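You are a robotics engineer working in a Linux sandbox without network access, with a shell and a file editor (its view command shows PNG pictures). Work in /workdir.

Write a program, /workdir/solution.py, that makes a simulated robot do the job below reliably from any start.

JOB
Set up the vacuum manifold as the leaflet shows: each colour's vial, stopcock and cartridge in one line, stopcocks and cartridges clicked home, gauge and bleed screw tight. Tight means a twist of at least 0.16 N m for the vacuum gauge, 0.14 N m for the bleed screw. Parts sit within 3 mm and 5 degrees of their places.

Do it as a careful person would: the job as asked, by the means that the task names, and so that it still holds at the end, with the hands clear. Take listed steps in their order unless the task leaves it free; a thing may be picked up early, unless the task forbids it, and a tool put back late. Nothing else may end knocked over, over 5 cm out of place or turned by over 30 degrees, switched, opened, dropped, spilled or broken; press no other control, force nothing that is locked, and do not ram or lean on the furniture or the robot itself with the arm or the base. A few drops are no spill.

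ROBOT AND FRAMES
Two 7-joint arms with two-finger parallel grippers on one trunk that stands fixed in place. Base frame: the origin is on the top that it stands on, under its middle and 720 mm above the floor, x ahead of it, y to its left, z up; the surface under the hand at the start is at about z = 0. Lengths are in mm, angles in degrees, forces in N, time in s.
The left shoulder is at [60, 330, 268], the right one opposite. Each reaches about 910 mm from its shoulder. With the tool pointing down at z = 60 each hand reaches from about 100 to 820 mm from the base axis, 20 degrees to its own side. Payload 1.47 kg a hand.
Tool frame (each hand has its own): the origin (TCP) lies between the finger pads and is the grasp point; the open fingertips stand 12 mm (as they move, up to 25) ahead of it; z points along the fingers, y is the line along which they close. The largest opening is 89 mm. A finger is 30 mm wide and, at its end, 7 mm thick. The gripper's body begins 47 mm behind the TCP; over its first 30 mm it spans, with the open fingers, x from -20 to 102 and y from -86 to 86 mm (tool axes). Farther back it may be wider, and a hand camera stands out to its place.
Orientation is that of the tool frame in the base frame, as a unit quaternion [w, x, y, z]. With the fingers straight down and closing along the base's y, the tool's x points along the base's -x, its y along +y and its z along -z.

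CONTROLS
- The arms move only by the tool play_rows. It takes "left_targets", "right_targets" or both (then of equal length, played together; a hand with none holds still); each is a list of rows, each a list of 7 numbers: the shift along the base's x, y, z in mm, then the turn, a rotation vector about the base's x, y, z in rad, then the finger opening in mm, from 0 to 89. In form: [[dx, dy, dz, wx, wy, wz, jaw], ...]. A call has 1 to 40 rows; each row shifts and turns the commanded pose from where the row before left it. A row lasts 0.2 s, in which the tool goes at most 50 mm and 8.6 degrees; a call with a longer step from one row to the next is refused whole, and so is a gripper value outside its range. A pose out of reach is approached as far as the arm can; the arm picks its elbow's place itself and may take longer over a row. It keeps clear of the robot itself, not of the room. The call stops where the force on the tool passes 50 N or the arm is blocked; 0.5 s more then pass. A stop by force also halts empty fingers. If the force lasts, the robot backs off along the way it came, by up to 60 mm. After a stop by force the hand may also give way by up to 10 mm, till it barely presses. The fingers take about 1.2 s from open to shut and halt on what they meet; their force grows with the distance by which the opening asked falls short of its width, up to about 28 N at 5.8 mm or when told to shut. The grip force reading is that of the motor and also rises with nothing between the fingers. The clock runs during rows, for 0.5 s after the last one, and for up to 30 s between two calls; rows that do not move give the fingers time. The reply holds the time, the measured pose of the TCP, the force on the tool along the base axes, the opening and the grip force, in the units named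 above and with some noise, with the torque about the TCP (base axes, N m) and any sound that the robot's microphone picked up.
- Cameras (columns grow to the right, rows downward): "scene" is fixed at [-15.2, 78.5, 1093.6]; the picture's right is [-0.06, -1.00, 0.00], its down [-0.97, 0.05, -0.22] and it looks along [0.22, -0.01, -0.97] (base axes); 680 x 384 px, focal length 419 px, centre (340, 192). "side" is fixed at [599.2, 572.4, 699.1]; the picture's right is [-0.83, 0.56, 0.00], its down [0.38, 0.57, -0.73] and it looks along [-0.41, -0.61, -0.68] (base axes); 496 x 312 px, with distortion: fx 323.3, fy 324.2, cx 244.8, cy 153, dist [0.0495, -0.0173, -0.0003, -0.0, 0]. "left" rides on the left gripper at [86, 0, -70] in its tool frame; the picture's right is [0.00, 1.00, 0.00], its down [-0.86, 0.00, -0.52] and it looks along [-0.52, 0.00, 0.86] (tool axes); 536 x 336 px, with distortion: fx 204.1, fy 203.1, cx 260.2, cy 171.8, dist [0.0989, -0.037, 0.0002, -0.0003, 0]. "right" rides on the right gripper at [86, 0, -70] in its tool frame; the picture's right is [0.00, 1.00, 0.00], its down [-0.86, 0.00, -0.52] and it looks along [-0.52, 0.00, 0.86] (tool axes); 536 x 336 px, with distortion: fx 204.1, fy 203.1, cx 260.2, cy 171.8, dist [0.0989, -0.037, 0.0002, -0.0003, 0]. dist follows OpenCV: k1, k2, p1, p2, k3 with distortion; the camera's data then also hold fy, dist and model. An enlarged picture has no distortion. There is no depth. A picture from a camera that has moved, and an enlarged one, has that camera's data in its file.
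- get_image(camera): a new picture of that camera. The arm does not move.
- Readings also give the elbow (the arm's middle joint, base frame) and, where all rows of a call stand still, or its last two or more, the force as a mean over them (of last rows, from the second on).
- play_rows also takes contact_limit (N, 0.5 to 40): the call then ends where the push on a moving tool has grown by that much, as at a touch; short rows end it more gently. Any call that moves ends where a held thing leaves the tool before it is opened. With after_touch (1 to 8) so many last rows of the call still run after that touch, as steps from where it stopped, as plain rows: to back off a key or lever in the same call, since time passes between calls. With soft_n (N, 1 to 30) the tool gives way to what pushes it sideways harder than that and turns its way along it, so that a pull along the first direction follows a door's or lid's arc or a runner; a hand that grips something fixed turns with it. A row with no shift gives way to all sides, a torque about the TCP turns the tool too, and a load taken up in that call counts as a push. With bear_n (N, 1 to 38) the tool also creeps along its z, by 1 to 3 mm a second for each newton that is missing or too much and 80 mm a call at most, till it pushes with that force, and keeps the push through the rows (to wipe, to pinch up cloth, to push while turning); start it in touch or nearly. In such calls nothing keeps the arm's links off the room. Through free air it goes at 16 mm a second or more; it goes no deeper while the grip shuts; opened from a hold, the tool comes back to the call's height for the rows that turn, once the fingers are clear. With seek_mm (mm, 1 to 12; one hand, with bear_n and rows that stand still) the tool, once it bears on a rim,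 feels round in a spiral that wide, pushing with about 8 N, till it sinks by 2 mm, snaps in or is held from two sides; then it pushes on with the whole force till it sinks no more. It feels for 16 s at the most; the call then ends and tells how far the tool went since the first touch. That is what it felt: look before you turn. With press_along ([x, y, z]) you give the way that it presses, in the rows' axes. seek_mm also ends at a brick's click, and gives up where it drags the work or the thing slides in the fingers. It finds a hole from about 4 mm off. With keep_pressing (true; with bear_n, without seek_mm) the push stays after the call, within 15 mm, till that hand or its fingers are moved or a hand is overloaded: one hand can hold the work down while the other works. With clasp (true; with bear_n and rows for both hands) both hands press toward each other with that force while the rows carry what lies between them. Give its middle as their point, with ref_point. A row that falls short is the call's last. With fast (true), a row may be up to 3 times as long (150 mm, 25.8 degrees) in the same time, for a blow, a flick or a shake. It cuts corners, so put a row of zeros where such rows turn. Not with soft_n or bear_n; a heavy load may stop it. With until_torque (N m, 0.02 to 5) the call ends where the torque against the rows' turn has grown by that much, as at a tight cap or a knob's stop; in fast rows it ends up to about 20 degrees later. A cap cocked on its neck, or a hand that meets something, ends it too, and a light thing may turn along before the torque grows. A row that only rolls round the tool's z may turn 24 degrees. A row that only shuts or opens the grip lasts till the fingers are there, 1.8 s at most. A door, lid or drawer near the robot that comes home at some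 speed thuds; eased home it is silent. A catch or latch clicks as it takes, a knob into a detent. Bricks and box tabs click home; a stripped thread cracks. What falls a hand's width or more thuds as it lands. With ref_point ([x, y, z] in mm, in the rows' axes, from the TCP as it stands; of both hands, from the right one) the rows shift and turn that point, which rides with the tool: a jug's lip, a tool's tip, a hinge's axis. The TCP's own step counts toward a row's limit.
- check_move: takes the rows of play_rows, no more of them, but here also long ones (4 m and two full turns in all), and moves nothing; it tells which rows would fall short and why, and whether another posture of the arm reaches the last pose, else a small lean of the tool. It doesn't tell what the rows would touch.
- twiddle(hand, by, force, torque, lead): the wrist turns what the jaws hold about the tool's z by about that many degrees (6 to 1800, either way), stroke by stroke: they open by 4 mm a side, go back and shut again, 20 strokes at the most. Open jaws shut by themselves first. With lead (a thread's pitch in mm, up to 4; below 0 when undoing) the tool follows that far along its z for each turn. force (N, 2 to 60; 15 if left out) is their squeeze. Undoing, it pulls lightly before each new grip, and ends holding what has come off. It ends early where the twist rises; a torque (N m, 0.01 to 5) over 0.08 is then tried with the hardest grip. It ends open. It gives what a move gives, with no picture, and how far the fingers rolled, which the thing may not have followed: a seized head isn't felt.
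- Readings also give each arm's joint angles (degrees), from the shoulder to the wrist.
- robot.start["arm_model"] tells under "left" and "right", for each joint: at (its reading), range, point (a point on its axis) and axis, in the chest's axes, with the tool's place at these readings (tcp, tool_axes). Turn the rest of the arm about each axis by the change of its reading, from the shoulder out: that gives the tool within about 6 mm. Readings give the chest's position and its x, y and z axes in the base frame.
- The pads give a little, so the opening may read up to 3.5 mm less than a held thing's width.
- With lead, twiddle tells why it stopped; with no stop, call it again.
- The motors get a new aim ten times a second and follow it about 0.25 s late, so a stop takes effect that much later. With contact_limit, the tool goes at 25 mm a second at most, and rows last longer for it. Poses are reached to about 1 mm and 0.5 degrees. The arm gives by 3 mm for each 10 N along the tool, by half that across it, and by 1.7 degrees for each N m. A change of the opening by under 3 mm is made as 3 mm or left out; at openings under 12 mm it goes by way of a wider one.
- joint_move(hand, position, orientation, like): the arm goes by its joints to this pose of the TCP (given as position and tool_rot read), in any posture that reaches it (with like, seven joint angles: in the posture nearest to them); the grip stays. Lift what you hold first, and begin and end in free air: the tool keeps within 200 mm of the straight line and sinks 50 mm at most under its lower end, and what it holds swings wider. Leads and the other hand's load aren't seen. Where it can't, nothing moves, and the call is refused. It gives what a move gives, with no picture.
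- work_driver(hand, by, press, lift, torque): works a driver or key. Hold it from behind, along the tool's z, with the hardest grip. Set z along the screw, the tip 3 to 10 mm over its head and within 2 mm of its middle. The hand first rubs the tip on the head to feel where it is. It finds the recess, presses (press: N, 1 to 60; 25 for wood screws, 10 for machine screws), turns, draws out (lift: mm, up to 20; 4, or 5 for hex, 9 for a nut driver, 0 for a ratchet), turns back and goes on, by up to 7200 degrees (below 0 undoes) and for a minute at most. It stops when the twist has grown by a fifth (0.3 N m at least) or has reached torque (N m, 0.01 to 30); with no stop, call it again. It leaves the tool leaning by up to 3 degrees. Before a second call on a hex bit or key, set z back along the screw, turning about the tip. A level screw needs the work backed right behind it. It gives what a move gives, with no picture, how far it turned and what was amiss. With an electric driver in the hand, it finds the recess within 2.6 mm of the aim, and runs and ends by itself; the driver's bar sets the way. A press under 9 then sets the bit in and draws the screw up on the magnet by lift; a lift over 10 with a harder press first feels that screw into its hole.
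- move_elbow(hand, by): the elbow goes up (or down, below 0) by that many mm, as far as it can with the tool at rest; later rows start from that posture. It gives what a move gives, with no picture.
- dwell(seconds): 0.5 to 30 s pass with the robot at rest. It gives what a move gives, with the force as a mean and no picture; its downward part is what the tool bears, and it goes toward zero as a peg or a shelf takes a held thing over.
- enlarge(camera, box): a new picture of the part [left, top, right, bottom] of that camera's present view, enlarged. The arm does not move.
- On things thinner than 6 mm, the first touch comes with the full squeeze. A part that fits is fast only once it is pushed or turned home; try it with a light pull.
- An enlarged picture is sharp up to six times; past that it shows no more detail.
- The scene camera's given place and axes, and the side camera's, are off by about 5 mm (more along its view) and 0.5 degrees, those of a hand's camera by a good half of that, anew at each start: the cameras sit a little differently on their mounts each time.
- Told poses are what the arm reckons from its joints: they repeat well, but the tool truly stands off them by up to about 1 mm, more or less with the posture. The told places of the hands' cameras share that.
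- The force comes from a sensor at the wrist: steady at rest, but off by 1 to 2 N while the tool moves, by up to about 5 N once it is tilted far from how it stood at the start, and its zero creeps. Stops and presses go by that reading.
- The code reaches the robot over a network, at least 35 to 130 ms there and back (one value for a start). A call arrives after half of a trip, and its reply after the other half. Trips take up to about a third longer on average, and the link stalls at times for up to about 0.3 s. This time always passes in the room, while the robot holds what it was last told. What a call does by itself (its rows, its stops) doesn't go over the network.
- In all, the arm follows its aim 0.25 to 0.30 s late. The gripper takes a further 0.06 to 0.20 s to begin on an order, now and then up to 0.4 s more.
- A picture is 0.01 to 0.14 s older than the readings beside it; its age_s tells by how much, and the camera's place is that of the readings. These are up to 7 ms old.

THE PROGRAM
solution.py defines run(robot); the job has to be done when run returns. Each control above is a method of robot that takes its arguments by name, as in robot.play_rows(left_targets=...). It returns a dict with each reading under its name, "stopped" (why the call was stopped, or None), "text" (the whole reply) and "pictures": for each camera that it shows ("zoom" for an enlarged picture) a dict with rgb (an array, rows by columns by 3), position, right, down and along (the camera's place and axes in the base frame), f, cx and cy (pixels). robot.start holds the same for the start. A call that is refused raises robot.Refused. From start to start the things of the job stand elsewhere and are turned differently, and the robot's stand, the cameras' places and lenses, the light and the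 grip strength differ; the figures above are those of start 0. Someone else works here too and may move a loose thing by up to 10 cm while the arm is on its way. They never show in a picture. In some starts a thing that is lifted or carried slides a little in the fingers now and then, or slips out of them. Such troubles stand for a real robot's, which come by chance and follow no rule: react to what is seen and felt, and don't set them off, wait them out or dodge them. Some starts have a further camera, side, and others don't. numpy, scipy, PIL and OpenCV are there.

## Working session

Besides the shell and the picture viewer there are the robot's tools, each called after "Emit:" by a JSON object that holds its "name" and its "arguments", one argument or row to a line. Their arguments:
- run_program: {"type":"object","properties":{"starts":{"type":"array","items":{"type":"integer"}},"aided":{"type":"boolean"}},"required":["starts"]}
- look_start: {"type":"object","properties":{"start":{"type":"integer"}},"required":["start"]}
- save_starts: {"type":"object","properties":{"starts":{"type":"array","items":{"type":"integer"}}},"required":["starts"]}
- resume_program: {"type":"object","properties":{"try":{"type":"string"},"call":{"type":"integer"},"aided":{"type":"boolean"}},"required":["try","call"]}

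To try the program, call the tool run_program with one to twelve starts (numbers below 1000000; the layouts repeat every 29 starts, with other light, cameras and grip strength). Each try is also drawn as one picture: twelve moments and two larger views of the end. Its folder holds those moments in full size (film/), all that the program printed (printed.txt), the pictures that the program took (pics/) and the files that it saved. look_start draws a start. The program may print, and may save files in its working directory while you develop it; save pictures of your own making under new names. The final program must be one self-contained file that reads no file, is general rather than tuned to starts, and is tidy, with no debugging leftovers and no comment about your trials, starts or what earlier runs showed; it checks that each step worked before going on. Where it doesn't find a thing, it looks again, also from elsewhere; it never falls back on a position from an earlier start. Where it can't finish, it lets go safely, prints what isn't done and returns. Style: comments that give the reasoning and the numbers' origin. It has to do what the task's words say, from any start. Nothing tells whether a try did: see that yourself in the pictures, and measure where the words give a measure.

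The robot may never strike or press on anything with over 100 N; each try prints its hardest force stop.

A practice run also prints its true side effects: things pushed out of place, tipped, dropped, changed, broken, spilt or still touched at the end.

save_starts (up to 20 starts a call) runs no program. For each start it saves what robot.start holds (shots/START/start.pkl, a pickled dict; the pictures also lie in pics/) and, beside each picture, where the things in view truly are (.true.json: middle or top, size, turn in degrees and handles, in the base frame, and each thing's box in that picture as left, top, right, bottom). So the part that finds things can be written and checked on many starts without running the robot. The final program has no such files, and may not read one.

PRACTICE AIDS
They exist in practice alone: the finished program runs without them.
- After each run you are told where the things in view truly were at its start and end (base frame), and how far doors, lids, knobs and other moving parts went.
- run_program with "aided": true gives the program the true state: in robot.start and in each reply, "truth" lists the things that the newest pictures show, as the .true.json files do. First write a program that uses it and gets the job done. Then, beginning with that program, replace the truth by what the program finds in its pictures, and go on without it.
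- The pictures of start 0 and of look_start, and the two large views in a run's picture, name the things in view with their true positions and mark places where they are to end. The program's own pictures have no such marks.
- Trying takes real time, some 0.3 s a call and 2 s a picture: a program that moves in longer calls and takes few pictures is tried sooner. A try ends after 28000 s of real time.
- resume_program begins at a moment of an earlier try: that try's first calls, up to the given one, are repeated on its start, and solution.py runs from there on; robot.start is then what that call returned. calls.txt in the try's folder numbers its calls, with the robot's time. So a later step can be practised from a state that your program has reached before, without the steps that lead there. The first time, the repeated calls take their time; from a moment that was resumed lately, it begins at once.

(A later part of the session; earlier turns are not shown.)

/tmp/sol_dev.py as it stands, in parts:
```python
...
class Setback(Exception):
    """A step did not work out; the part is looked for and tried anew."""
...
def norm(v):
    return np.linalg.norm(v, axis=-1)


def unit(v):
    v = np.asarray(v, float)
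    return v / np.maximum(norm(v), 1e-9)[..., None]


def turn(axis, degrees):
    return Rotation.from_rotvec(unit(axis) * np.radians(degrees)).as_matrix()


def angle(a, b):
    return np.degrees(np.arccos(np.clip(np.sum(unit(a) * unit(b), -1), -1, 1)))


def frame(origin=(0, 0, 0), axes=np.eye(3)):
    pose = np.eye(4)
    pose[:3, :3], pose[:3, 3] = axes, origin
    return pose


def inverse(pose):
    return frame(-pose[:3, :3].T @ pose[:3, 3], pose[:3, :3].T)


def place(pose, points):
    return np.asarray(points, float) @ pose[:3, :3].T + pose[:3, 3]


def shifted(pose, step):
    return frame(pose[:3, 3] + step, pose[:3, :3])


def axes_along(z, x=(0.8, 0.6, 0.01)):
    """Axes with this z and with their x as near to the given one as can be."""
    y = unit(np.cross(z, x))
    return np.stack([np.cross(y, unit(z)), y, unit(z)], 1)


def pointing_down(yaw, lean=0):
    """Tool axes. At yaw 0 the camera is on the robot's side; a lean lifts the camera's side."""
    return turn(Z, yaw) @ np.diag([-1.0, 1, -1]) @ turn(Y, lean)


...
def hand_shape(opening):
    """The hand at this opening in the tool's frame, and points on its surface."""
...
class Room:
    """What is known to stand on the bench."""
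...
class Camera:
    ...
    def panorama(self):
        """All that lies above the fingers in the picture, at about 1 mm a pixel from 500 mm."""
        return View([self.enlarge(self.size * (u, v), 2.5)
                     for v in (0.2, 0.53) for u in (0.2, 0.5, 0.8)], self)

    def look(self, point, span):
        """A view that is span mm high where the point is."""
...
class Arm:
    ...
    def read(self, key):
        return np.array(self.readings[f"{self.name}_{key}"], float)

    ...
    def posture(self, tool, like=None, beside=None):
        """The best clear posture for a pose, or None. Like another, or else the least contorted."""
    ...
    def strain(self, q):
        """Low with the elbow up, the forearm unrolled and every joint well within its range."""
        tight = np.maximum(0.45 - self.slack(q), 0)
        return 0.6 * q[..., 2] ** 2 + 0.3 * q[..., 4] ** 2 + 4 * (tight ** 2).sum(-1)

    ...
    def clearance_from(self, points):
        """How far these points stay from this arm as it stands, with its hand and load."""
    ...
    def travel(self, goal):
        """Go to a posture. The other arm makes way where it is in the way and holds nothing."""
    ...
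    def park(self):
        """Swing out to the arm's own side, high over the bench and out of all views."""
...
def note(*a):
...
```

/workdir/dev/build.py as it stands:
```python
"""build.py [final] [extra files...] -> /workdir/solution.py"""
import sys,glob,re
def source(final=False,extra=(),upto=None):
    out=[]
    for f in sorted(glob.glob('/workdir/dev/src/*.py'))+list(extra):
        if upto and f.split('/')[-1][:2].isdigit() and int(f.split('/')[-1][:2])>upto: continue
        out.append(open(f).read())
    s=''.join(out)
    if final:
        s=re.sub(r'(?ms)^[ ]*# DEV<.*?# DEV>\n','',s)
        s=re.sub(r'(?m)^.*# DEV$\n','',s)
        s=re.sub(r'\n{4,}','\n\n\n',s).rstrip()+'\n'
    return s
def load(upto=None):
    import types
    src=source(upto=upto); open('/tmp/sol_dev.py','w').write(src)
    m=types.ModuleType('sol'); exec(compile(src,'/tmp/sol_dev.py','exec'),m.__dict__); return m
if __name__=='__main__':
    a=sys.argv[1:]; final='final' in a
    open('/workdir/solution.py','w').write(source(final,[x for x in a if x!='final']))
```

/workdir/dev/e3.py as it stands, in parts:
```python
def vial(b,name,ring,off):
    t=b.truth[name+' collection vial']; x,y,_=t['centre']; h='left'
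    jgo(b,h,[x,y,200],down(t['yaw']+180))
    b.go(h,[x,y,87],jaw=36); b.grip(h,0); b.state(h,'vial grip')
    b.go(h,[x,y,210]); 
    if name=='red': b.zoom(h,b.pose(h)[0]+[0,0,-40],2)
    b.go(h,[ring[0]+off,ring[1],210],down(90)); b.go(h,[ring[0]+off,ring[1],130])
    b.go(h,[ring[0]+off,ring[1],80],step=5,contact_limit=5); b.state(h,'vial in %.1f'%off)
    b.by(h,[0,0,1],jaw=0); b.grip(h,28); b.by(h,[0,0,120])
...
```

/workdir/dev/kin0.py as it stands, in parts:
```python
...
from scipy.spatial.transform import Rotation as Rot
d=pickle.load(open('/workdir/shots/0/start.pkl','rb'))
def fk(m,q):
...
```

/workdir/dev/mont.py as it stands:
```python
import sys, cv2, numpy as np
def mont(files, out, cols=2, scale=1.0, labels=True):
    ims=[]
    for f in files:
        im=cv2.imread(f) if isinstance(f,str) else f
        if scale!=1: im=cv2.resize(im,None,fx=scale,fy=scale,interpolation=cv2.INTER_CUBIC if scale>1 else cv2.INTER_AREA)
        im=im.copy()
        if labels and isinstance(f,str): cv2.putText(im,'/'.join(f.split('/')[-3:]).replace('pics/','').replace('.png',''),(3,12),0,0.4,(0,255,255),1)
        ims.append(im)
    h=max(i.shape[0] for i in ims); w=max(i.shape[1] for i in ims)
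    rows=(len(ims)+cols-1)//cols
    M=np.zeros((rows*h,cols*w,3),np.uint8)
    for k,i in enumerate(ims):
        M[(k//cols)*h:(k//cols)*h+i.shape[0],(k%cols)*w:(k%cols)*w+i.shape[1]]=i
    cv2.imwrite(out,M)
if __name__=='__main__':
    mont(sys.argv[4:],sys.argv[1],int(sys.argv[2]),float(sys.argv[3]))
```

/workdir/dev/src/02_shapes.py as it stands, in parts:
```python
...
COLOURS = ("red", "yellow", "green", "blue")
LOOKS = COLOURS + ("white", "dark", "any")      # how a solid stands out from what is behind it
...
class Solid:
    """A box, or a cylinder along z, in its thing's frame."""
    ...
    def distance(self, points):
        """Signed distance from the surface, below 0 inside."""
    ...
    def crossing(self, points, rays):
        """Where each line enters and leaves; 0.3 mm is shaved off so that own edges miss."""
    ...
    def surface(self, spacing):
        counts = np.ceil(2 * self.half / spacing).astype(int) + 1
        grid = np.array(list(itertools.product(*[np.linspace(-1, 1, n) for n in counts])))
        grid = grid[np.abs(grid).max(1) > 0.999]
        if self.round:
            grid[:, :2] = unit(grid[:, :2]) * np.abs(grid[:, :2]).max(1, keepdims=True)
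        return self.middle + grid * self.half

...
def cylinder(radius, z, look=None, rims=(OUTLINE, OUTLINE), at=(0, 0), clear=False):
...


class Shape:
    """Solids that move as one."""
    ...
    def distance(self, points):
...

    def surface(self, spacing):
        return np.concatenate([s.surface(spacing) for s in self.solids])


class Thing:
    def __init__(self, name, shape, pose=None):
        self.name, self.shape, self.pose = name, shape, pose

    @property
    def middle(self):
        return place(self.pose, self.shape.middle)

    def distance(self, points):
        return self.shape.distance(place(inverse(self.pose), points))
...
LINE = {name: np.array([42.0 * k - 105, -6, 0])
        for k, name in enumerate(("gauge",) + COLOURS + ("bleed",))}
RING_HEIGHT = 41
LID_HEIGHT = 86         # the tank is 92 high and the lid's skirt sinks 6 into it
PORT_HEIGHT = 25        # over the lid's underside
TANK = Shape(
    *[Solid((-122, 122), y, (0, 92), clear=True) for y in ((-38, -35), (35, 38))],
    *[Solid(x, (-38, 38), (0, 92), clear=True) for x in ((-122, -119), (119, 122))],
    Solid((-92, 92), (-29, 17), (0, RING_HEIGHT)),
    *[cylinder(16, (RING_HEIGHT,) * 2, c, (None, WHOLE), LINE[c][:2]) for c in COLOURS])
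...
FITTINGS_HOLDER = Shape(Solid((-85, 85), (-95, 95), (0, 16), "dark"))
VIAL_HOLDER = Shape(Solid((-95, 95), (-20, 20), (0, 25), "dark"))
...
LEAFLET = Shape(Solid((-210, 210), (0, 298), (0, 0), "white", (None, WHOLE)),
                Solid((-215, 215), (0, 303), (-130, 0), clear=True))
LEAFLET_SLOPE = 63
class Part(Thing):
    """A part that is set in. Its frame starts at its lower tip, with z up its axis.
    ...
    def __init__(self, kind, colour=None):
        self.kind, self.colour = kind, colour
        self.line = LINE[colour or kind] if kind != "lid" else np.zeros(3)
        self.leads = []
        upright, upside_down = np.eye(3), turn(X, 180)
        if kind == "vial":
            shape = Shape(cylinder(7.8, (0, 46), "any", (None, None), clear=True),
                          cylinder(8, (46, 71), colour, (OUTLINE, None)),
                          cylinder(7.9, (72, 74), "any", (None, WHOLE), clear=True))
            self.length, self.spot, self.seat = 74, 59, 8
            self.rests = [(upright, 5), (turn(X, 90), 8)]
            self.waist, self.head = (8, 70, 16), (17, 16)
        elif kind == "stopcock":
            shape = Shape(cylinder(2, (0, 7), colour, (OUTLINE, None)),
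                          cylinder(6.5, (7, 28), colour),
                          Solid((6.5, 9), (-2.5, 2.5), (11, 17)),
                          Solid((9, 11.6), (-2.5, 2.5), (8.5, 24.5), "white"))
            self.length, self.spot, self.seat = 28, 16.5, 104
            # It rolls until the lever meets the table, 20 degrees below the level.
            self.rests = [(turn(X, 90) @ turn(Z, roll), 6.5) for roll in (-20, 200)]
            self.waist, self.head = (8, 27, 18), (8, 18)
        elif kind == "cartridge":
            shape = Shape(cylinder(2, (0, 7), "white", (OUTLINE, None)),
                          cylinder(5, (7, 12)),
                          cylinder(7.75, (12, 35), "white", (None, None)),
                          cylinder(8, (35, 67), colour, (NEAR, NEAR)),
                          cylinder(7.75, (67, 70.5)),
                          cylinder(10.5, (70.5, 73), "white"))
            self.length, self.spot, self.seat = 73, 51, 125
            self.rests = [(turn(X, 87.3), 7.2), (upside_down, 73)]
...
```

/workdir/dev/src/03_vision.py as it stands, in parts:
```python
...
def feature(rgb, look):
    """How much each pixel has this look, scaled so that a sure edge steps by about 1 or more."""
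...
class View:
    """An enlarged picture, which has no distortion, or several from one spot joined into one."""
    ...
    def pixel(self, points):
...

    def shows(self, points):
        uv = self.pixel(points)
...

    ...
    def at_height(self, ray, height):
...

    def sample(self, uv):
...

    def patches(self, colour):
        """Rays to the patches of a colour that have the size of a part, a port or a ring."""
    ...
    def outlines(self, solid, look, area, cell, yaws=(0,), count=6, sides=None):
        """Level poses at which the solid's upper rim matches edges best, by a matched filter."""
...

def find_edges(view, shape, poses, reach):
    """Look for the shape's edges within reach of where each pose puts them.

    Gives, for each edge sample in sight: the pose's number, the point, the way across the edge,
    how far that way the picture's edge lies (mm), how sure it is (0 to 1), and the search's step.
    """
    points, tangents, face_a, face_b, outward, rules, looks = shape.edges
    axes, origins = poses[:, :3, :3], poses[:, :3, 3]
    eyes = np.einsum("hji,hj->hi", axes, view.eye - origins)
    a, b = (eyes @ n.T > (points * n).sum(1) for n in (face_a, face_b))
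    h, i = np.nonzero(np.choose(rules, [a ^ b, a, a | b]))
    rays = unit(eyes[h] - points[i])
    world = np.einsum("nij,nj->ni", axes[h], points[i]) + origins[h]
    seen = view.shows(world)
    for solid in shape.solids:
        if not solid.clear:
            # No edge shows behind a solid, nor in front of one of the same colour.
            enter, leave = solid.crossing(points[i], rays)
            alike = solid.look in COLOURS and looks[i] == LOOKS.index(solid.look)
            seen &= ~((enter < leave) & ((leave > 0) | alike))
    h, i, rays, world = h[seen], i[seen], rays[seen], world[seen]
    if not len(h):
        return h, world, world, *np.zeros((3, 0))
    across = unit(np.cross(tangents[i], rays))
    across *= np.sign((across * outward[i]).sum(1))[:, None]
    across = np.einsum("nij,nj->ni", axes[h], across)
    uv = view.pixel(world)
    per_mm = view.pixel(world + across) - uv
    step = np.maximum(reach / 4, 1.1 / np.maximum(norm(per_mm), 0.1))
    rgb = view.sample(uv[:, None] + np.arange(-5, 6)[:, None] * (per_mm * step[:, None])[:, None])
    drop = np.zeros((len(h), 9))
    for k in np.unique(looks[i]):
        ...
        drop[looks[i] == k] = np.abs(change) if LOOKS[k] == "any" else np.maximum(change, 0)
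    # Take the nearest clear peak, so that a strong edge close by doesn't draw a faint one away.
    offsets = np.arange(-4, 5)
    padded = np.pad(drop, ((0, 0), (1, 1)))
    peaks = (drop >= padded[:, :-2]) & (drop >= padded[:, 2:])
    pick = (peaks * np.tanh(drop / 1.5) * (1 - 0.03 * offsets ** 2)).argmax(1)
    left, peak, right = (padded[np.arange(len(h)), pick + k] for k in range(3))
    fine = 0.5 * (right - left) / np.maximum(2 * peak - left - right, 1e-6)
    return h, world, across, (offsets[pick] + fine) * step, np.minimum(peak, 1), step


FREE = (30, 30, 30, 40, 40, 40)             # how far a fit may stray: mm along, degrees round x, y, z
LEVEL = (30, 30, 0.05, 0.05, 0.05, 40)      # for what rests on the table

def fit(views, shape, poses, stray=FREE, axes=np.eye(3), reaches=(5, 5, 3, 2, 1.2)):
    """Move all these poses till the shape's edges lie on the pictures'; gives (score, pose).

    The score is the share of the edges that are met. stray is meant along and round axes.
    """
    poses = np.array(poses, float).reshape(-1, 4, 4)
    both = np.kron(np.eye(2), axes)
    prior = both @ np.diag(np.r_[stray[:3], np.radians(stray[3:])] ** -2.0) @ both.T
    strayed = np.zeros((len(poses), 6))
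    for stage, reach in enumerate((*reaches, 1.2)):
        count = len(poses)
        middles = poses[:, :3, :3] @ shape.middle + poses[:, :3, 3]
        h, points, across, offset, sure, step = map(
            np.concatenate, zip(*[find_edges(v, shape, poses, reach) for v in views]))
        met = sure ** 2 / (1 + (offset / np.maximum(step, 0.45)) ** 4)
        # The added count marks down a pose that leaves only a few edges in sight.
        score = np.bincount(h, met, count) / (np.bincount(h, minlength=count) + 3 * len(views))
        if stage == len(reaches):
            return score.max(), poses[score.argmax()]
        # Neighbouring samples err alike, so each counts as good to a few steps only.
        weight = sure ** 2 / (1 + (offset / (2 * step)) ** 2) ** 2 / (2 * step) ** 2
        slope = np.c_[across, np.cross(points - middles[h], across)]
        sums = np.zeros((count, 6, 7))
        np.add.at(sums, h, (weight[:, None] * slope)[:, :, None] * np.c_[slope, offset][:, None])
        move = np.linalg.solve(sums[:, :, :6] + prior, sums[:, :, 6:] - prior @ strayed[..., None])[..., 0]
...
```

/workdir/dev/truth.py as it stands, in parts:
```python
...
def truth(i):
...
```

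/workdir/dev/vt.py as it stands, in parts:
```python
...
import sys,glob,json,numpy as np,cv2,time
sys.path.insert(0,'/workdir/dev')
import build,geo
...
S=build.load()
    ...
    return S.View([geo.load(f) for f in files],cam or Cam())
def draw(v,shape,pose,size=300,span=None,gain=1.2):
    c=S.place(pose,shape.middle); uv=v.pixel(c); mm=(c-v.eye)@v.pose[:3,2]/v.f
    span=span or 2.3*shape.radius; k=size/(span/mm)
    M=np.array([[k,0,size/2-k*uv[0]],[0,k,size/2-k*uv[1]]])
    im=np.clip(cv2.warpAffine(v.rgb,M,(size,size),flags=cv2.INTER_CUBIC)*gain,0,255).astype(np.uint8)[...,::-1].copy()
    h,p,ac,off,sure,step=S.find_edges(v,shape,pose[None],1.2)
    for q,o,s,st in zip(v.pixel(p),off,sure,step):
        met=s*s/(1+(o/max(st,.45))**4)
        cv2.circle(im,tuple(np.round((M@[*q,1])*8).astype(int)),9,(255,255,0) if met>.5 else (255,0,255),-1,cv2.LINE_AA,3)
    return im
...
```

```bash
cd /workdir/dev && python - <<'E'
import re
s=open('src/03_vision.py').read()
s=s.replace('''def find_edges(view, shape, poses, reach):
    """Look for the shape's edges within reach of where each pose puts them.

    Gives, for each edge sample in sight: the pose's number, the point, the way across the edge,
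    how far that way the picture's edge lies (mm), how sure it is (0 to 1), and the search's step.
    """''','''def find_edges(view, shape, poses, reach, screens=()):
    """Look for the shape's edges within reach of where each pose puts them.

    Gives, for each edge sample in sight: the pose's number, the point, the way across the edge,
    how far that way the picture's edge lies (mm), how sure it is (0 to 1), and the search's step.
    Last come the pose numbers of the samples that the screens hide or the picture misses.
    """''')
s=s.replace('''    world = np.einsum("nij,nj->ni", axes[h], points[i]) + origins[h]
    seen = view.shows(world)
    for solid in shape.solids:
        if not solid.clear:
            # No edge shows behind a solid, nor in front of one of the same colour.
            enter, leave = solid.crossing(points[i], rays)
            alike = solid.look in COLOURS and looks[i] == LOOKS.index(solid.look)
            seen &= ~((enter < leave) & ((leave > 0) | alike))
    h, i, rays, world = h[seen], i[seen], rays[seen], world[seen]
    if not len(h):
        return h, world, world, *np.zeros((3, 0))
''','''    world = np.einsum("nij,nj->ni", axes[h], points[i]) + origins[h]
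    bare, seen = ~shape.hides(points[i], rays, looks[i]), view.shows(world)
    for screen in screens:
        sight = unit(view.eye - origins[0])
        if norm(np.cross(screen.middle - origins[0], sight)) < screen.shape.radius + 2 * shape.radius:
            local = inverse(screen.pose)
            seen &= ~screen.shape.hides(place(local, world), unit(view.eye - world) @ local[:3, :3].T, looks[i])
    missed, seen = h[bare & ~seen], bare & seen
    h, i, rays, world = h[seen], i[seen], rays[seen], world[seen]
    if not len(h):
        return h, world, world, *np.zeros((3, 0)), missed
''')
s=s.replace("np.minimum(peak, 1), step\n","np.minimum(peak, 1), step, missed\n")
s=s.replace("def fit(views, shape, poses, stray=FREE, axes=np.eye(3), reaches=(5, 5, 3, 2, 1.2)):","def fit(views, shape, poses, stray=FREE, axes=np.eye(3), screens=(), reaches=(5, 5, 3, 2, 1.2)):")
s=s.replace('''        h, points, across, offset, sure, step = map(
            np.concatenate, zip(*[find_edges(v, shape, poses, reach) for v in views]))''','''        h, points, across, offset, sure, step, missed = map(
            np.concatenate, zip(*[find_edges(v, shape, poses, reach, screens) for v in views]))''')
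s=s.replace('''        # The added count marks down a pose that leaves only a few edges in sight.
        score = np.bincount(h, met, count) / (np.bincount(h, minlength=count) + 3 * len(views))''','''        # A pose that leaves few edges in sight is marked down, or it would win too easily.
        score = np.bincount(h, met, count) / (
            np.bincount(h, minlength=count) + 0.25 * np.bincount(missed, minlength=count) + 3 * len(views))''')
open('src/03_vision.py','w').write(s)
s=open('src/02_shapes.py').read()
s=s.replace('''        return np.concatenate([s.surface(spacing) for s in self.solids])
''','''        return np.concatenate([s.surface(spacing) for s in self.solids])

    def hides(self, points, rays, looks):
        """No edge shows behind a solid, nor in front of one of its own colour."""
        hidden = np.zeros(len(points), bool)
        for solid in self.solids:
            if not solid.clear:
                enter, leave = solid.crossing(points, rays)
                alike = solid.look in COLOURS and looks == LOOKS.index(solid.look)
                hidden |= (enter < leave) & ((leave > 0) | alike)
        return hidden
''')
s=s.replace('''            shape = Shape(cylinder(7.8, (0, 46), "any", (None, None), clear=True),
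''','''            shape = Shape(cylinder(7.8, (0, 34), clear=True),
                          cylinder(7.8, (34, 46), "any", (None, None), clear=True),
''')
open('src/02_shapes.py','w').write(s)
s=open('vt.py').read()
s=s.replace("h,p,ac,off,sure,step=S.find_edges(v,shape,pose[None],1.2)","h,p,ac,off,sure,step,_=S.find_edges(v,shape,pose[None],1.2,screens)").replace("span=None,gain=1.2)","span=None,gain=1.2,screens=())")
open('vt.py','w').write(s)
E
cat > src/05_scout.py <<'E'

# ---------------------------------------------------------------------------------------------
# Finding things
# ---------------------------------------------------------------------------------------------

BENCH = ((-60, 700), (-760, 820))       # the part of the bench that the arms can reach, x and y
SURE = 0.5                              # a fit to the wrong patch seldom meets half its edges


def turned_copies(pose, axis, angles, about=(0, 0, 0)):
    """The pose turned by each angle round an axis in the base frame, through a point of its own."""
    pivot = place(pose, about)
    return [frame(pivot) @ frame(axes=turn(axis, a)) @ frame(-pivot) @ pose for a in angles]


class Scout:
    """Keeps the room's things up to date from the hand cameras."""

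    def __init__(self, room, arms):
        self.room, self.arms = room, arms
        self.tank = Thing("tank", TANK)
        self.holders = [Thing("fittings holder", FITTINGS_HOLDER), Thing("vial holder", VIAL_HOLDER)]
        self.leaflets = [Thing("leaflet", LEAFLET) for _ in range(2)]
        self.lid = Part("lid")
        self.parts = ([Part(kind, c) for kind in ("vial", "stopcock", "cartridge") for c in COLOURS]
                      + [Part("gauge"), Part("bleed")])
        self.home = set()       # the parts that have been set in
        room.things += [self.tank, self.lid, *self.holders, *self.leaflets, *self.parts]

    def loose(self):
        return [p for p in self.parts if p not in self.home and all(p is not a.load for a in self.arms)]

    def screens(self, *but):
        """What is known well enough to count on its hiding what lies behind it."""
        hands = [Thing("hand", hand_shape(a.gap)[0], a.pose) for a in self.arms if a.load]
        return hands + [t for t in (self.tank, self.lid, *self.holders, *self.home)
                        if t.pose is not None and t not in but]

    # -- in pictures

    def find_line(self, thing, views):
        """The tank or the lid, from any two of its coloured places at the right distance."""
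        height = RING_HEIGHT if thing is self.tank else PORT_HEIGHT - 4
        floor = LID_HEIGHT if thing in self.home else 0
        found = []
        for view in views:
            spots = [(LINE[c], view.at_height(ray, height + floor)) for c in COLOURS for ray in view.patches(c)]
            poses = []
            for (a, p), (b, q) in itertools.combinations(spots, 2):
                if a[0] < b[0] and abs(norm(q - p) / (b[0] - a[0]) - 1) < 0.15:
                    axes = axes_along(Z, q - p)
                    poses.append(frame(((p + q) - axes @ (a + b)) / 2 - height * Z, axes))
            found += [fit([view], thing.shape, pose, LEVEL, screens=self.screens(thing, self.lid))
                      for pose in poses[:40]]
        score, pose = max(found, key=lambda f: f[0], default=(0, None))
        note('find_line', thing.name, score, pose)  # DEV
        return pose if score > 0.4 else None

    def find_furniture(self, views):
        """The leaflets by their bright lower edges, the fittings holder by its dark outline."""
        holder, feet, plates = self.holders[0], [], []
        foot = Solid((-1, 1), (-210, 210), (0, 0))
        for view in views:
            for pose in view.outlines(foot, "white", ((380, 800), (-1150, 750)), 4, range(-12, 13, 2), 6,
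                                      lambda normal: normal[0] < 0):
                face = pose @ frame(axes=turn(Z, -90) @ turn(X, LEAFLET_SLOPE))
                along = [shifted(face, face[:3, 0] * k) for k in range(-120, 121, 15)]
                feet.append(fit([view], LEAFLET, along, LEVEL, reaches=(10, 8, 5, 3)))
            for pose in view.outlines(holder.shape.solids[0], "dark", BENCH, 4, range(0, 180, 5), 2):
                plates.append(fit([view], holder.shape, pose, LEVEL, reaches=(8, 5, 3, 2)))
        note('feet', [(round(s, 2), p[:2, 3].round().tolist()) for s, p in sorted(feet, key=lambda f: -f[0])[:8]])  # DEV
        for leaflet in self.leaflets:
            score, pose = max(feet, key=lambda f: f[0], default=(0, None))
            if score > 0.12:
                leaflet.pose = pose
                feet = [f for f in feet if abs(f[1][1, 3] - pose[1, 3]) > 400]
            note('leaflet', score, pose)  # DEV
        score, pose = max(plates, key=lambda f: f[0], default=(0, None))
        if score > 0.3:
            holder.pose = pose
        note('holder', score, pose)  # DEV

    def floors(self, view, ray):
        """The heights that a part seen along this ray may rest on; none if the ray ends on a
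        leaflet or on the robot."""
        for thing in self.leaflets + self.room.things[:4]:
            way = np.linspace(view.eye, view.at_height(ray, 12), 100)
            if thing.pose is not None and thing.distance(way).min() < -4:
                return []
        tops = [(self.holders[0], 16), (self.holders[1], 25), (self.tank, RING_HEIGHT), (self.lid, 14)]
        heights = [(t, t.pose[2, 3] + top) for t, top in tops if t.pose is not None]
        return [0] + [h for t, h in heights if t.distance(view.at_height(ray, h - 2)) < 0]

    def resting(self, part, spot_at, floors):
        """All ways for the part to rest; spot_at gives its spot's place for that spot's height."""
        poses = []
        for (axes, height), floor in itertools.product(part.rests, floors):
            for yaw in range(0, 360, 30 if axes[2, 2] < 0.9 or part.kind == "stopcock" else 360):
                up = turn(Z, yaw) @ axes[:, 2] * part.spot
                poses.append(frame(spot_at(floor + height + up[2]) - up, turn(Z, yaw) @ axes))
        return poses

    def rays(self, part, view):
        """Rays to whatever might be this part."""
        if part.colour:
            return view.patches(part.colour)
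        corners = [view.at_height(view.ray(c), 0)[:2] for c in itertools.product(*zip((0, 0), view.size))]
        area = np.clip(np.array([np.min(corners, 0), np.max(corners, 0)]).T, *np.array(BENCH).T[..., None])
        if np.diff(area).min() < 50:
            return []
        top = part.shape.solids[-1]
        rounds = view.outlines(top, "any", area, 1.25, count=int(np.prod(np.diff(area)) / 5e4) + 4)
        rays = [unit(place(pose, top.middle) - view.eye) for pose in rounds]
        if part.kind == "gauge":    # on its side it shows its brass stem, 20 mm from the drum's middle
            rays += [unit(view.at_height(ray, 20) + turn(Z, yaw) @ X * 20 - view.eye)
                     for ray in view.patches("yellow") for yaw in range(0, 360, 60)
                     if feature(view.sample(view.pixel(view.at_height(ray, 20) + turn(Z, yaw) @ X * 17)[None, None]),
                                "dark") > feature(np.median(view.rgb[::8, ::8], (0, 1)), "dark") + 3]
        return rays

    def find_leads(self, parts, views):
        """For each part, the likeliest resting poses that the views suggest, best first."""
        found = []
        rivals = [p for p in self.loose() if p in parts or p.colour in [q.colour for q in parts]]
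        for part, view in itertools.product(rivals, views):
            for ray in self.rays(part, view):
                floors = self.floors(view, ray)
                if floors:
                    poses = self.resting(part, lambda height: view.at_height(ray, height), floors)
                    score, pose = fit([view], part.shape, poses, LEVEL, reaches=(6, 5, 3, 1.5))
                    found.append([score, part, pose, view])
        for lead in found:      # what other views see in the same place counts in its favour
            score, part, pose, view = lead
            others = [max([s for s, p, q, v, *_ in found if p is part and v is other
                           and norm(place(q, part.shape.middle) - place(pose, part.shape.middle)) < 14] + [0])
                      for other in views if other is not view]
            lead.append(score + 0.3 * max(others + [0]))
        # Each patch in a picture is one thing only: who fits it best takes it from the others.
        taken = [t for t in (self.tank, self.lid, *self.home) if t.pose is not None]
        for part in rivals:
            part.leads = []
        while found:
            for lead in found:
                _, part, pose, view, merit = lead[:5]
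                spot = place(pose, part.spot * Z)
                way = spot + np.arange(-60, 200, 3.0)[:, None] * unit(view.eye - spot)
                lead[5:] = [merit - 0.35 * any(self.explains(t, part, way) for t in taken if t.name != part.name)]
            lead = max(found, key=lambda f: f[5] + (not f[1].leads))
            _, part, pose, _, _, merit = lead
            if not part.leads:
                taken.append(Thing(part.name, part.shape, pose))
            part.leads.append((merit, pose))
            middle = place(pose, part.shape.middle)
            found = [f for f in found if f[1] is not part
                     or (len(part.leads) < 3 and norm(place(f[2], part.shape.middle) - middle) > 25)]
        for part in rivals:
            note('leads', part.name, [(round(m, 2), place(p, part.shape.middle).round().tolist()) for m, p in part.leads])  # DEV
            part.leads = [pose for merit, pose in part.leads if merit > 0.3]

    @staticmethod
    def explains(thing, part, way):
        """Whether this line of sight meets the thing where it might be mistaken for the part."""
        if norm(way - thing.middle).min() > thing.shape.radius + 5:
            return False
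        local = place(inverse(thing.pose), way)
        return any(s.distance(local).min() < 3 for s in thing.shape.solids
                   if not part.colour or s.look == part.colour)

    def locate(self, part, views):
        """The part's pose from two views, however it lies; or None."""
        a, b = views
        rays = [[], []]
        for seen, view in zip(rays, views):
            if part.colour:
                seen += view.patches(part.colour)
            else:
                self.find_leads([part], [view])
                seen += [unit(place(pose, part.spot * Z) - view.eye) for pose in part.leads]
        slants = [turn(Z, yaw) @ turn(X, slope) for slope in range(0, 181, 30)
                  for yaw in range(0, 360, 30 if slope % 180 else 360)]
        rolls = range(0, 360, 60 if part.kind == "stopcock" else 360)
        screens, found = self.screens(part), []
        for u, v in itertools.product(*rays):
            (s, t), *_ = np.linalg.lstsq(np.c_[u, -v], b.eye - a.eye, rcond=None)
            spot = (a.eye + s * u + b.eye + t * v) / 2
            if norm(a.eye + s * u - spot) < 4 and -5 < spot[2] < 200:
                poses = [frame(spot - axes[:, 2] * part.spot, axes @ turn(Z, roll))
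                         for axes in slants for roll in rolls]
                score, pose = fit(views, part.shape, poses, screens=screens)
                ways = [spot + np.arange(-15, 15, 3.0)[:, None] * ray for ray in (u, v)]
                known = [t for t in (self.tank, self.lid, *self.home) if t.pose is not None]
                twice = any(all(self.explains(t, part, way) for way in ways) for t in known)
                found.append((score - 0.2 * twice, pose))
        score, pose = max(found, key=lambda f: f[0], default=(0, None))
        if pose is None:
            return None
        if part.kind == "stopcock":
            score, pose = fit(views, part.shape, turned_copies(pose, pose[:3, 2], range(0, 360, 15)),
                              screens=screens, reaches=(2, 2, 1.2))
        # A plain rest, where it fits as well, is the more exact: the bench's height is known.
        spot = place(pose, part.spot * Z)
        poses = self.resting(part, lambda height: np.r_[spot[:2], height], self.floors(a, unit(spot - a.eye)) or [0])
        rest_score, rest = fit(views, part.shape, poses, LEVEL, screens=screens)
        note('locate', part.name, score, pose, rest_score, rest)  # DEV
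        if rest_score > score - 0.06:
            score, pose = max(score, rest_score), rest
        return pose if score > SURE else None

    def track(self, thing, views, stray=LEVEL, least=SURE):
        """Correct a pose that is nearly known; says whether the thing is still there."""
        poses = [shifted(thing.pose, step) for step in (0 * X, 5 * X, -5 * X, 5 * Y, -5 * Y)]
        score, pose = fit(views, thing.shape, poses, stray, screens=self.screens(thing))
        note('track', thing.name, score, pose, 'moved', norm(place(pose, thing.shape.middle) - thing.middle))  # DEV
        if score > least:
            thing.pose = pose
        return score > least

    def calibrate(self, views):
        """Find how each hand camera truly sits, from the tank's rings seen from all round.

        The unknowns are each camera's shift and turn, the tank's place, and for each view a
        small shift of its own for the arm's error. Their spreads are those stated for the robot.
        """
        cameras, tank = [arm.camera for arm in self.arms], self.tank
        spreads = np.r_[np.tile(np.r_[3, 3, 4, np.radians([0.35] * 3)], 2), 30, 30, 1, [0.5] * 3 * len(views)]
        total = np.zeros(len(spreads))
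        for reach in (12, 10, 8, 5, 3, 2, 1.2, 1.2):
            normal, pull = np.diag(spreads ** -2.0), -total / spreads ** 2
            for k, view in enumerate(views):
                own = slice(15 + 3 * k, 18 + 3 * k)
                _, points, across, offset, sure, step, _ = find_edges(
                    view, TANK, shifted(tank.pose, total[own])[None], reach)
                slope, c, axes = np.zeros((len(points), len(spreads))), 6 * cameras.index(view.camera), view.pose[:3, :3]
                slope[:, c:c + 6] = -np.c_[across @ axes, np.cross(points - view.eye, across) @ axes]
                slope[:, 12:15] = np.c_[across[:, :2], np.cross(points - tank.middle, across)[:, 2]]
                slope[:, own] = across
                weight = sure ** 2 / (1 + (offset / (2 * step)) ** 2) ** 2 / (2 * step) ** 2
                normal += slope.T @ (weight[:, None] * slope)
                pull += slope.T @ (weight * offset)
            move = np.linalg.solve(normal, pull)
            total += move
            for camera, m in zip(cameras, move[:12].reshape(2, 6)):
                camera.correction = camera.correction @ frame(m[:3], Rotation.from_rotvec(m[3:]).as_matrix())
            tank.pose = frame(tank.pose[:3, 3] + (*move[12:14], 0), turn(Z, np.degrees(move[14])) @ tank.pose[:3, :3])
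        note('calib', total[:3], np.degrees(total[3:6]), total[6:9], np.degrees(total[9:12]), tank.pose, total[15:])  # DEV

    # -- with the arms

    def go_and_see(self, arm, point, wish=lambda tool, sight: 0, through=(), reach=260):
        """Bring the arm's camera to where it sees the point well; says whether it could.

        wish adds a cost for a tool pose and for the line from the point to the camera. The point
        stays within 32 degrees of the tool's z, where the fingers never hide it.
        """
        options, now = [], arm.pose
        for yaw, lean, inward, aside in itertools.product(range(0, 360, 30), (0, 22, -18), (6, 32), (-25, 0, 25)):
            axes = pointing_down(yaw, lean)
            sight = -axes @ unit([-np.tan(np.radians(inward)), np.tan(np.radians(aside)), 1])
            tool = frame(point + reach * sight - axes @ CAMERA_PLACE, axes)
            cost = wish(tool, sight) + abs(lean) / 50 + abs(angle(sight, Z) - 25) / 40
            if cost < np.inf and angle(sight, Z) < 48:
                effort = norm(tool[:3, 3] - now[:3, 3]) / 500 + angle(axes[:, 0], now[:3, 0]) / 150
                options.append((cost + effort, cost, tool, sight))
        usable, outline = [], arm.outline()
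        for _, cost, tool, sight in sorted(options, key=lambda o: o[0]):
            way = point + np.arange(20, reach, 10.0)[:, None] * sight
            sight_gap, points = self.room.distance(way, through).min(), place(tool, outline)
            if sight_gap > 2 and points[:, 2].min() > 60 and self.room.distance(points, (arm.load,)).min() > 18:
                q = arm.posture(tool)
                if q is not None:
                    cost += max(22 - sight_gap, 0) / 6 + arm.strain(q) + 0.4 * np.abs(q - arm.joints).max()
                    usable.append((cost, q, way))
            if len(usable) == 24:
                break
        for _, q, way in sorted(usable, key=lambda u: u[0])[:4]:
            try:
                if arm.other.clearance_from(way) < 70 and not arm.other.load:
                    arm.other.park()
                arm.travel(q)
                return True
            except Setback as setback:
                note('go_and_see', setback)  # DEV
                continue
        return False

    def overview(self, arm, y, yaw):
        """A wide view from over the leaflet's height; the camera looks across the bench's middle."""
        toward_camera = pointing_down(yaw)[:, 0]
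        for draw in (0, 0.3, 0.6):      # nearer to the easy spot in front of the arm, if need be
            spot = (1 - draw) * (np.array([350, y, 435]) + 80 * toward_camera) + draw * (arm.shoulder + (340, 0, 160))
            q = arm.posture(frame(spot, pointing_down(yaw)))
            if q is not None:
                try:
                    if arm.other.clearance_from(spot[None]) < 250 and not arm.other.load:
                        arm.other.park()
                    arm.travel(q)
                    break
                except Setback:
                    continue
        return arm.camera.panorama()

    def overviews(self, round_):
        """Two wide views by each free hand. Each round takes them from other places."""
        middle = 0 if self.tank.pose is None else self.tank.pose[1, 3] - 55
        spread, yaws = ((240, (180, 0)), (400, (150, 30)), (120, (230, 310)))[round_ % 3]
        return [self.overview(arm, middle + arm.side * spread, yaw)
                for yaw in yaws for arm in self.arms if not arm.load]

    def survey(self):
        """Find everything and calibrate the cameras; says whether the tank was found."""
        views = []
        for round_ in range(3):
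            views += self.overviews(round_)
            self.tank.pose = self.find_line(self.tank, views)
            if self.tank.pose is not None:
                break
        else:
            return False
        self.find_furniture(views)
        self.lid.pose = self.find_line(self.lid, views)
        close, rings = [], place(self.tank.pose, (0, -6, RING_HEIGHT))
        for arm in self.arms:
            # A camera's offset turns with the hand, so it shows between views of unlike heading.
            headings = [X, -X]
            for _ in range(4):
                def new_heading(tool, sight):
                    steep = abs(sight @ self.tank.pose[:3, 1]) < 0.35      # over the long walls
                    return 2 * (not steep) - min(angle(tool[:3, 0], h) for h in headings) / 15
                if self.go_and_see(arm, rings, new_heading, (self.tank,), 230):
                    close.append(arm.camera.look(rings, 190))
                    headings.append(arm.pose[:3, 0])
        self.calibrate(views + close)
        self.find_furniture(views)
        self.lid.pose = self.find_line(self.lid, views)
        self.take_stock(views)
        return True

    def take_stock(self, views):
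        """Put each loose part where the wide views suggest, and the vials' holder under them."""
        self.find_leads(self.loose(), views)
        for part in self.loose():
            part.pose = part.leads[0] if part.leads else None
        feet = [p.pose[:3, 3] for p in self.loose() if p.kind == "vial" and p.pose is not None and p.pose[2, 2] > 0.9]
        if len(feet) > 1:
            holder, axes = self.holders[1], axes_along(Z, np.linalg.svd(feet - np.mean(feet, 0))[2][0])
            poses = [frame(np.mean(feet, 0) * (1, 1, 0) + k * axes[:, 0], axes) for k in (0, -23, 23)]
            holder.pose = max((fit([v], holder.shape, poses, LEVEL) for v in views), key=lambda f: f[0])[1]
            note('vial holder', holder.pose, poses[0])  # DEV

    def close_views(self, arm, point, through, span=150):
        """Two views of a point, at least 28 degrees apart so that they tell its height."""
        views = []

        def apart(tool, sight):
            return np.inf if any(angle(sight, v.eye - point) < 28 for v in views) else 0

        for _ in range(2):
            for eye in (arm, arm.other):
                if not eye.load and self.go_and_see(eye, point, apart, through):
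                    views.append(eye.camera.look(point, span))
                    break
        return views

    def examine(self, part, arm):
        """Find the part exactly: where it was last, then round there, then on the whole bench."""
        for round_ in range(4):
            guesses = ([part.pose] if part.pose is not None else []) + part.leads
            visited = []
            while guesses and len(visited) < 4:
                part.pose = guesses.pop(0)
                point = part.middle
                if any(norm(point - v) < 25 for v in visited):
                    continue
                visited.append(point)
                views = self.close_views(arm, point, (part,), 260 if part is self.lid else 150)
                if len(views) < 2:
                    continue
                pose = self.find_line(part, views) if part is self.lid else self.locate(part, views)
                if pose is not None:
                    part.pose, part.leads = pose, []
                    self.check_neighbours(part, views)
                    return
                # It may have been moved by a hand's width or have rolled, so look wider from here.
                wide = views[-1].camera.look(point, 420)
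                guesses = self.guesses(part, [wide]) + guesses
            part.pose = None
            if round_ < 3:
                part.leads = self.guesses(part, self.overviews(round_))
        raise Setback(f"the {part.name} can't be found")

    def guesses(self, part, views):
        if part is self.lid:
            return [pose for pose in [self.find_line(part, views)] if pose is not None]
        self.find_leads([part], views)
        return part.leads[:2]

    def check_neighbours(self, part, views):
        """The fingers pass within millimetres of what lies next to the part, so refit that too."""
        for thing in self.loose() + self.holders:
            if thing is part or thing.pose is None or thing.distance(part.middle) > part.shape.radius + 45:
                continue
            if thing in self.holders:
                self.track(thing, views, (3, 3, 0.05, 0.05, 0.05, 1), 0.25)
            elif all(v.shows(thing.middle) for v in views):
                pose = self.locate(thing, views)
                thing.pose = thing.pose if pose is None else pose

E
cat > d1.py <<'E'
def run(robot):
    import time
    room, readings = Room(), dict(robot.start)
    arms = [Arm(robot, n, room, readings) for n in ("left", "right")]
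    arms[0].other, arms[1].other = arms[1], arms[0]
    sc = Scout(room, arms); t0 = time.time()
    import pickle
    VIEWS = []
    oldinit = View.__init__
    def init(self, pictures, camera):
        oldinit(self, pictures, camera); VIEWS.append((camera.arm.name, [float(p['cx']) for p in pictures]))
    View.__init__ = init
    sc.survey(); note('SURVEYED', time.time() - t0, time.process_time())
    out = dict(tank=sc.tank.pose, corr={a.name: a.camera.correction for a in arms}, gains={a.name: a.camera.gains for a in arms},
               furniture=[t.pose for t in sc.holders + sc.leaflets], lead={p.name: p.pose for p in sc.parts + [sc.lid]}, exact={}, views=VIEWS, nsurvey=len(VIEWS), used={})
    for part in [sc.lid] + sc.parts:
        n = len(VIEWS)
        arm = arms[0] if part.pose is None or part.pose[1, 3] > 0 else arms[1]
        if part.pose is not None and norm((part.middle - arm.shoulder)[:2]) < 170 and norm((part.middle - arm.other.shoulder)[:2]) < 720: arm = arm.other
        try:
            sc.examine(part, arm); out['exact'][part.name] = part.pose
        except Setback as e:
            print(e)
        out['used'][part.name] = (n, len(VIEWS))
        pickle.dump(out, open('out.pkl', 'wb'))
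    note('DONE', time.time() - t0, time.process_time())
E
cat > /tmp/t3.py <<'E'
import sys,pickle; sys.path.insert(0,'/workdir/dev')
from vt import *
S.note=lambda *a: print(*[np.round(x[:3,3],1).tolist() if isinstance(x,np.ndarray) and x.shape==(4,4) else (round(x,2) if isinstance(x,float) else x) for x in a])
class R: start=pickle.load(open('/workdir/shots/0/start.pkl','rb'))
room=S.Room(); rd=dict(R.start)
L,Rr=[S.Arm(R,n,room,rd) for n in('left','right')]; L.other=Rr; Rr.other=L
sc=S.Scout(room,[L,Rr])
st=int(sys.argv[1]); P=f'/workdir/runs/011_start{st}/pics/'
V=[view([P+'%03d_zoom.png'%i for i in r],c) for r,c in((range(5,11),L.camera),(range(12,18),Rr.camera),(range(21,27),Rr.camera))]
t=time.time()
sc.tank.pose=sc.find_line(sc.tank,V); print(time.time()-t)
sc.find_furniture(V); print(time.time()-t)
sc.lid.pose=sc.find_line(sc.lid,V); sc.calibrate(V); sc.take_stock(V); print(time.time()-t)
T=truth(st)
for p in sc.parts:
    t=T.get(p.name.replace(' vial',' collection vial'))
    if t and (p.pose is None or S.norm(p.middle-t['centre'])>8): print('BAD',p.name,t['centre'])
E
cd /workdir; python /tmp/t3.py 11
```

```text
find_line tank 0.96 [275.1, -41.7, -0.0]
0.3861415386199951
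feet [(np.float64(0.58), [449.0, -115.0]), (np.float64(0.57), [449.0, -115.0]), (np.float64(0.57), [449.0, -115.0]), (np.float64(0.52), [625.0, 14.0]), (np.float64(0.48), [435.0, -116.0]), (np.float64(0.48), [435.0, -116.0]), (np.float64(0.47), [435.0, -116.0]), (np.float64(0.46), [440.0, -116.0])]
leaflet 0.58 [448.9, -114.9, 0.0]
leaflet 0.44 [469.7, -797.4, 0.0]
holder 0.43 [269.0, -290.9, 0.0]
2.090822458267212
find_line manifold lid 0.57 [206.0, 160.1, -0.0]
calib [-2.36870045 -1.78837995  2.15005615] [ 0.15901415 -0.43876603 -0.15097592] [-0.7232986  -2.10895331 -4.53422617] [ 0.25267057  0.03834561 -0.11950886] [280.1, -40.3, -0.0] [-0.02512049 -0.06597259  0.05424279 -0.03003257  0.02300386 -0.00123766
  0.056544    0.0433493  -0.02955653]
leads red vial [(np.float64(0.87), [367.0, 268.0, 42.0]), (np.float64(0.37), [209.0, -984.0, 8.0]), (np.float64(0.31), [258.0, -912.0, 8.0])]
leads yellow vial [(np.float64(0.86), [280.0, 259.0, 42.0]), (np.float64(0.59), [243.0, -596.0, 8.0]), (np.float64(0.44), [260.0, 310.0, 8.0])]
leads green vial [(np.float64(0.66), [412.0, 273.0, 42.0]), (np.float64(0.65), [412.0, 317.0, 8.0]), (np.float64(0.44), [69.0, -232.0, 8.0])]
leads blue vial [(np.float64(0.75), [325.0, 265.0, 42.0]), (np.float64(0.44), [417.0, -470.0, 8.0]), (np.float64(0.15), [163.0, -207.0, 8.0])]
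leads red stopcock [(np.float64(0.86), [194.0, -146.0, 6.0]), (np.float64(0.34), [221.0, -972.0, 6.0]), (np.float64(0.31), [366.0, 281.0, 6.0])]
leads yellow stopcock [(np.float64(0.92), [385.0, -7.0, 6.0]), (np.float64(0.44), [234.0, -611.0, 6.0]), (np.float64(0.34), [236.0, -867.0, 6.0])]
leads green stopcock [(np.float64(0.87), [203.0, -83.0, 6.0]), (np.float64(0.15), [57.0, -211.0, 6.0]), (np.float64(0.12), [277.0, -63.0, 47.0])]
leads blue stopcock [(np.float64(0.82), [163.0, -230.0, 6.0]), (np.float64(0.16), [274.0, -107.0, 47.0]), (np.float64(0.05), [397.0, -462.0, 6.0])]
leads red cartridge [(np.float64(1.0), [353.0, 36.0, 9.0]), (np.float64(0.24), [215.0, -973.0, 9.0]), (np.float64(0.14), [240.0, -900.0, 9.0])]
leads yellow cartridge [(np.float64(1.02), [390.0, -126.0, 9.0]), (np.float64(0.3), [234.0, -596.0, 9.0]), (np.float64(0.29), [254.0, -868.0, 9.0])]
leads green cartridge [(np.float64(0.97), [58.0, -197.0, 9.0]), (np.float64(0.04), [411.0, 316.0, 9.0]), (np.float64(-0.09), [284.0, -54.0, 50.0])]
leads blue cartridge [(np.float64(1.01), [408.0, -466.0, 9.0]), (np.float64(-0.0), [311.0, 314.0, 37.0]), (np.float64(-0.05), [315.0, 273.0, 37.0])]
leads vacuum gauge [(np.float64(0.62), [193.0, -411.0, 20.0]), (np.float64(0.35), [236.0, -585.0, 20.0]), (np.float64(0.32), [234.0, -922.0, 20.0])]
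leads bleed screw [(np.float64(0.98), [400.0, -203.0, 15.0]), (np.float64(0.59), [222.0, -599.0, 10.0]), (np.float64(0.55), [265.0, 46.0, 10.0])]
vial holder [345.7, 270.5, -0.0] [345.8, 266.1, 0.0]
12.028611183166504
BAD green vial [415.0, 281.0, 42.0]
```

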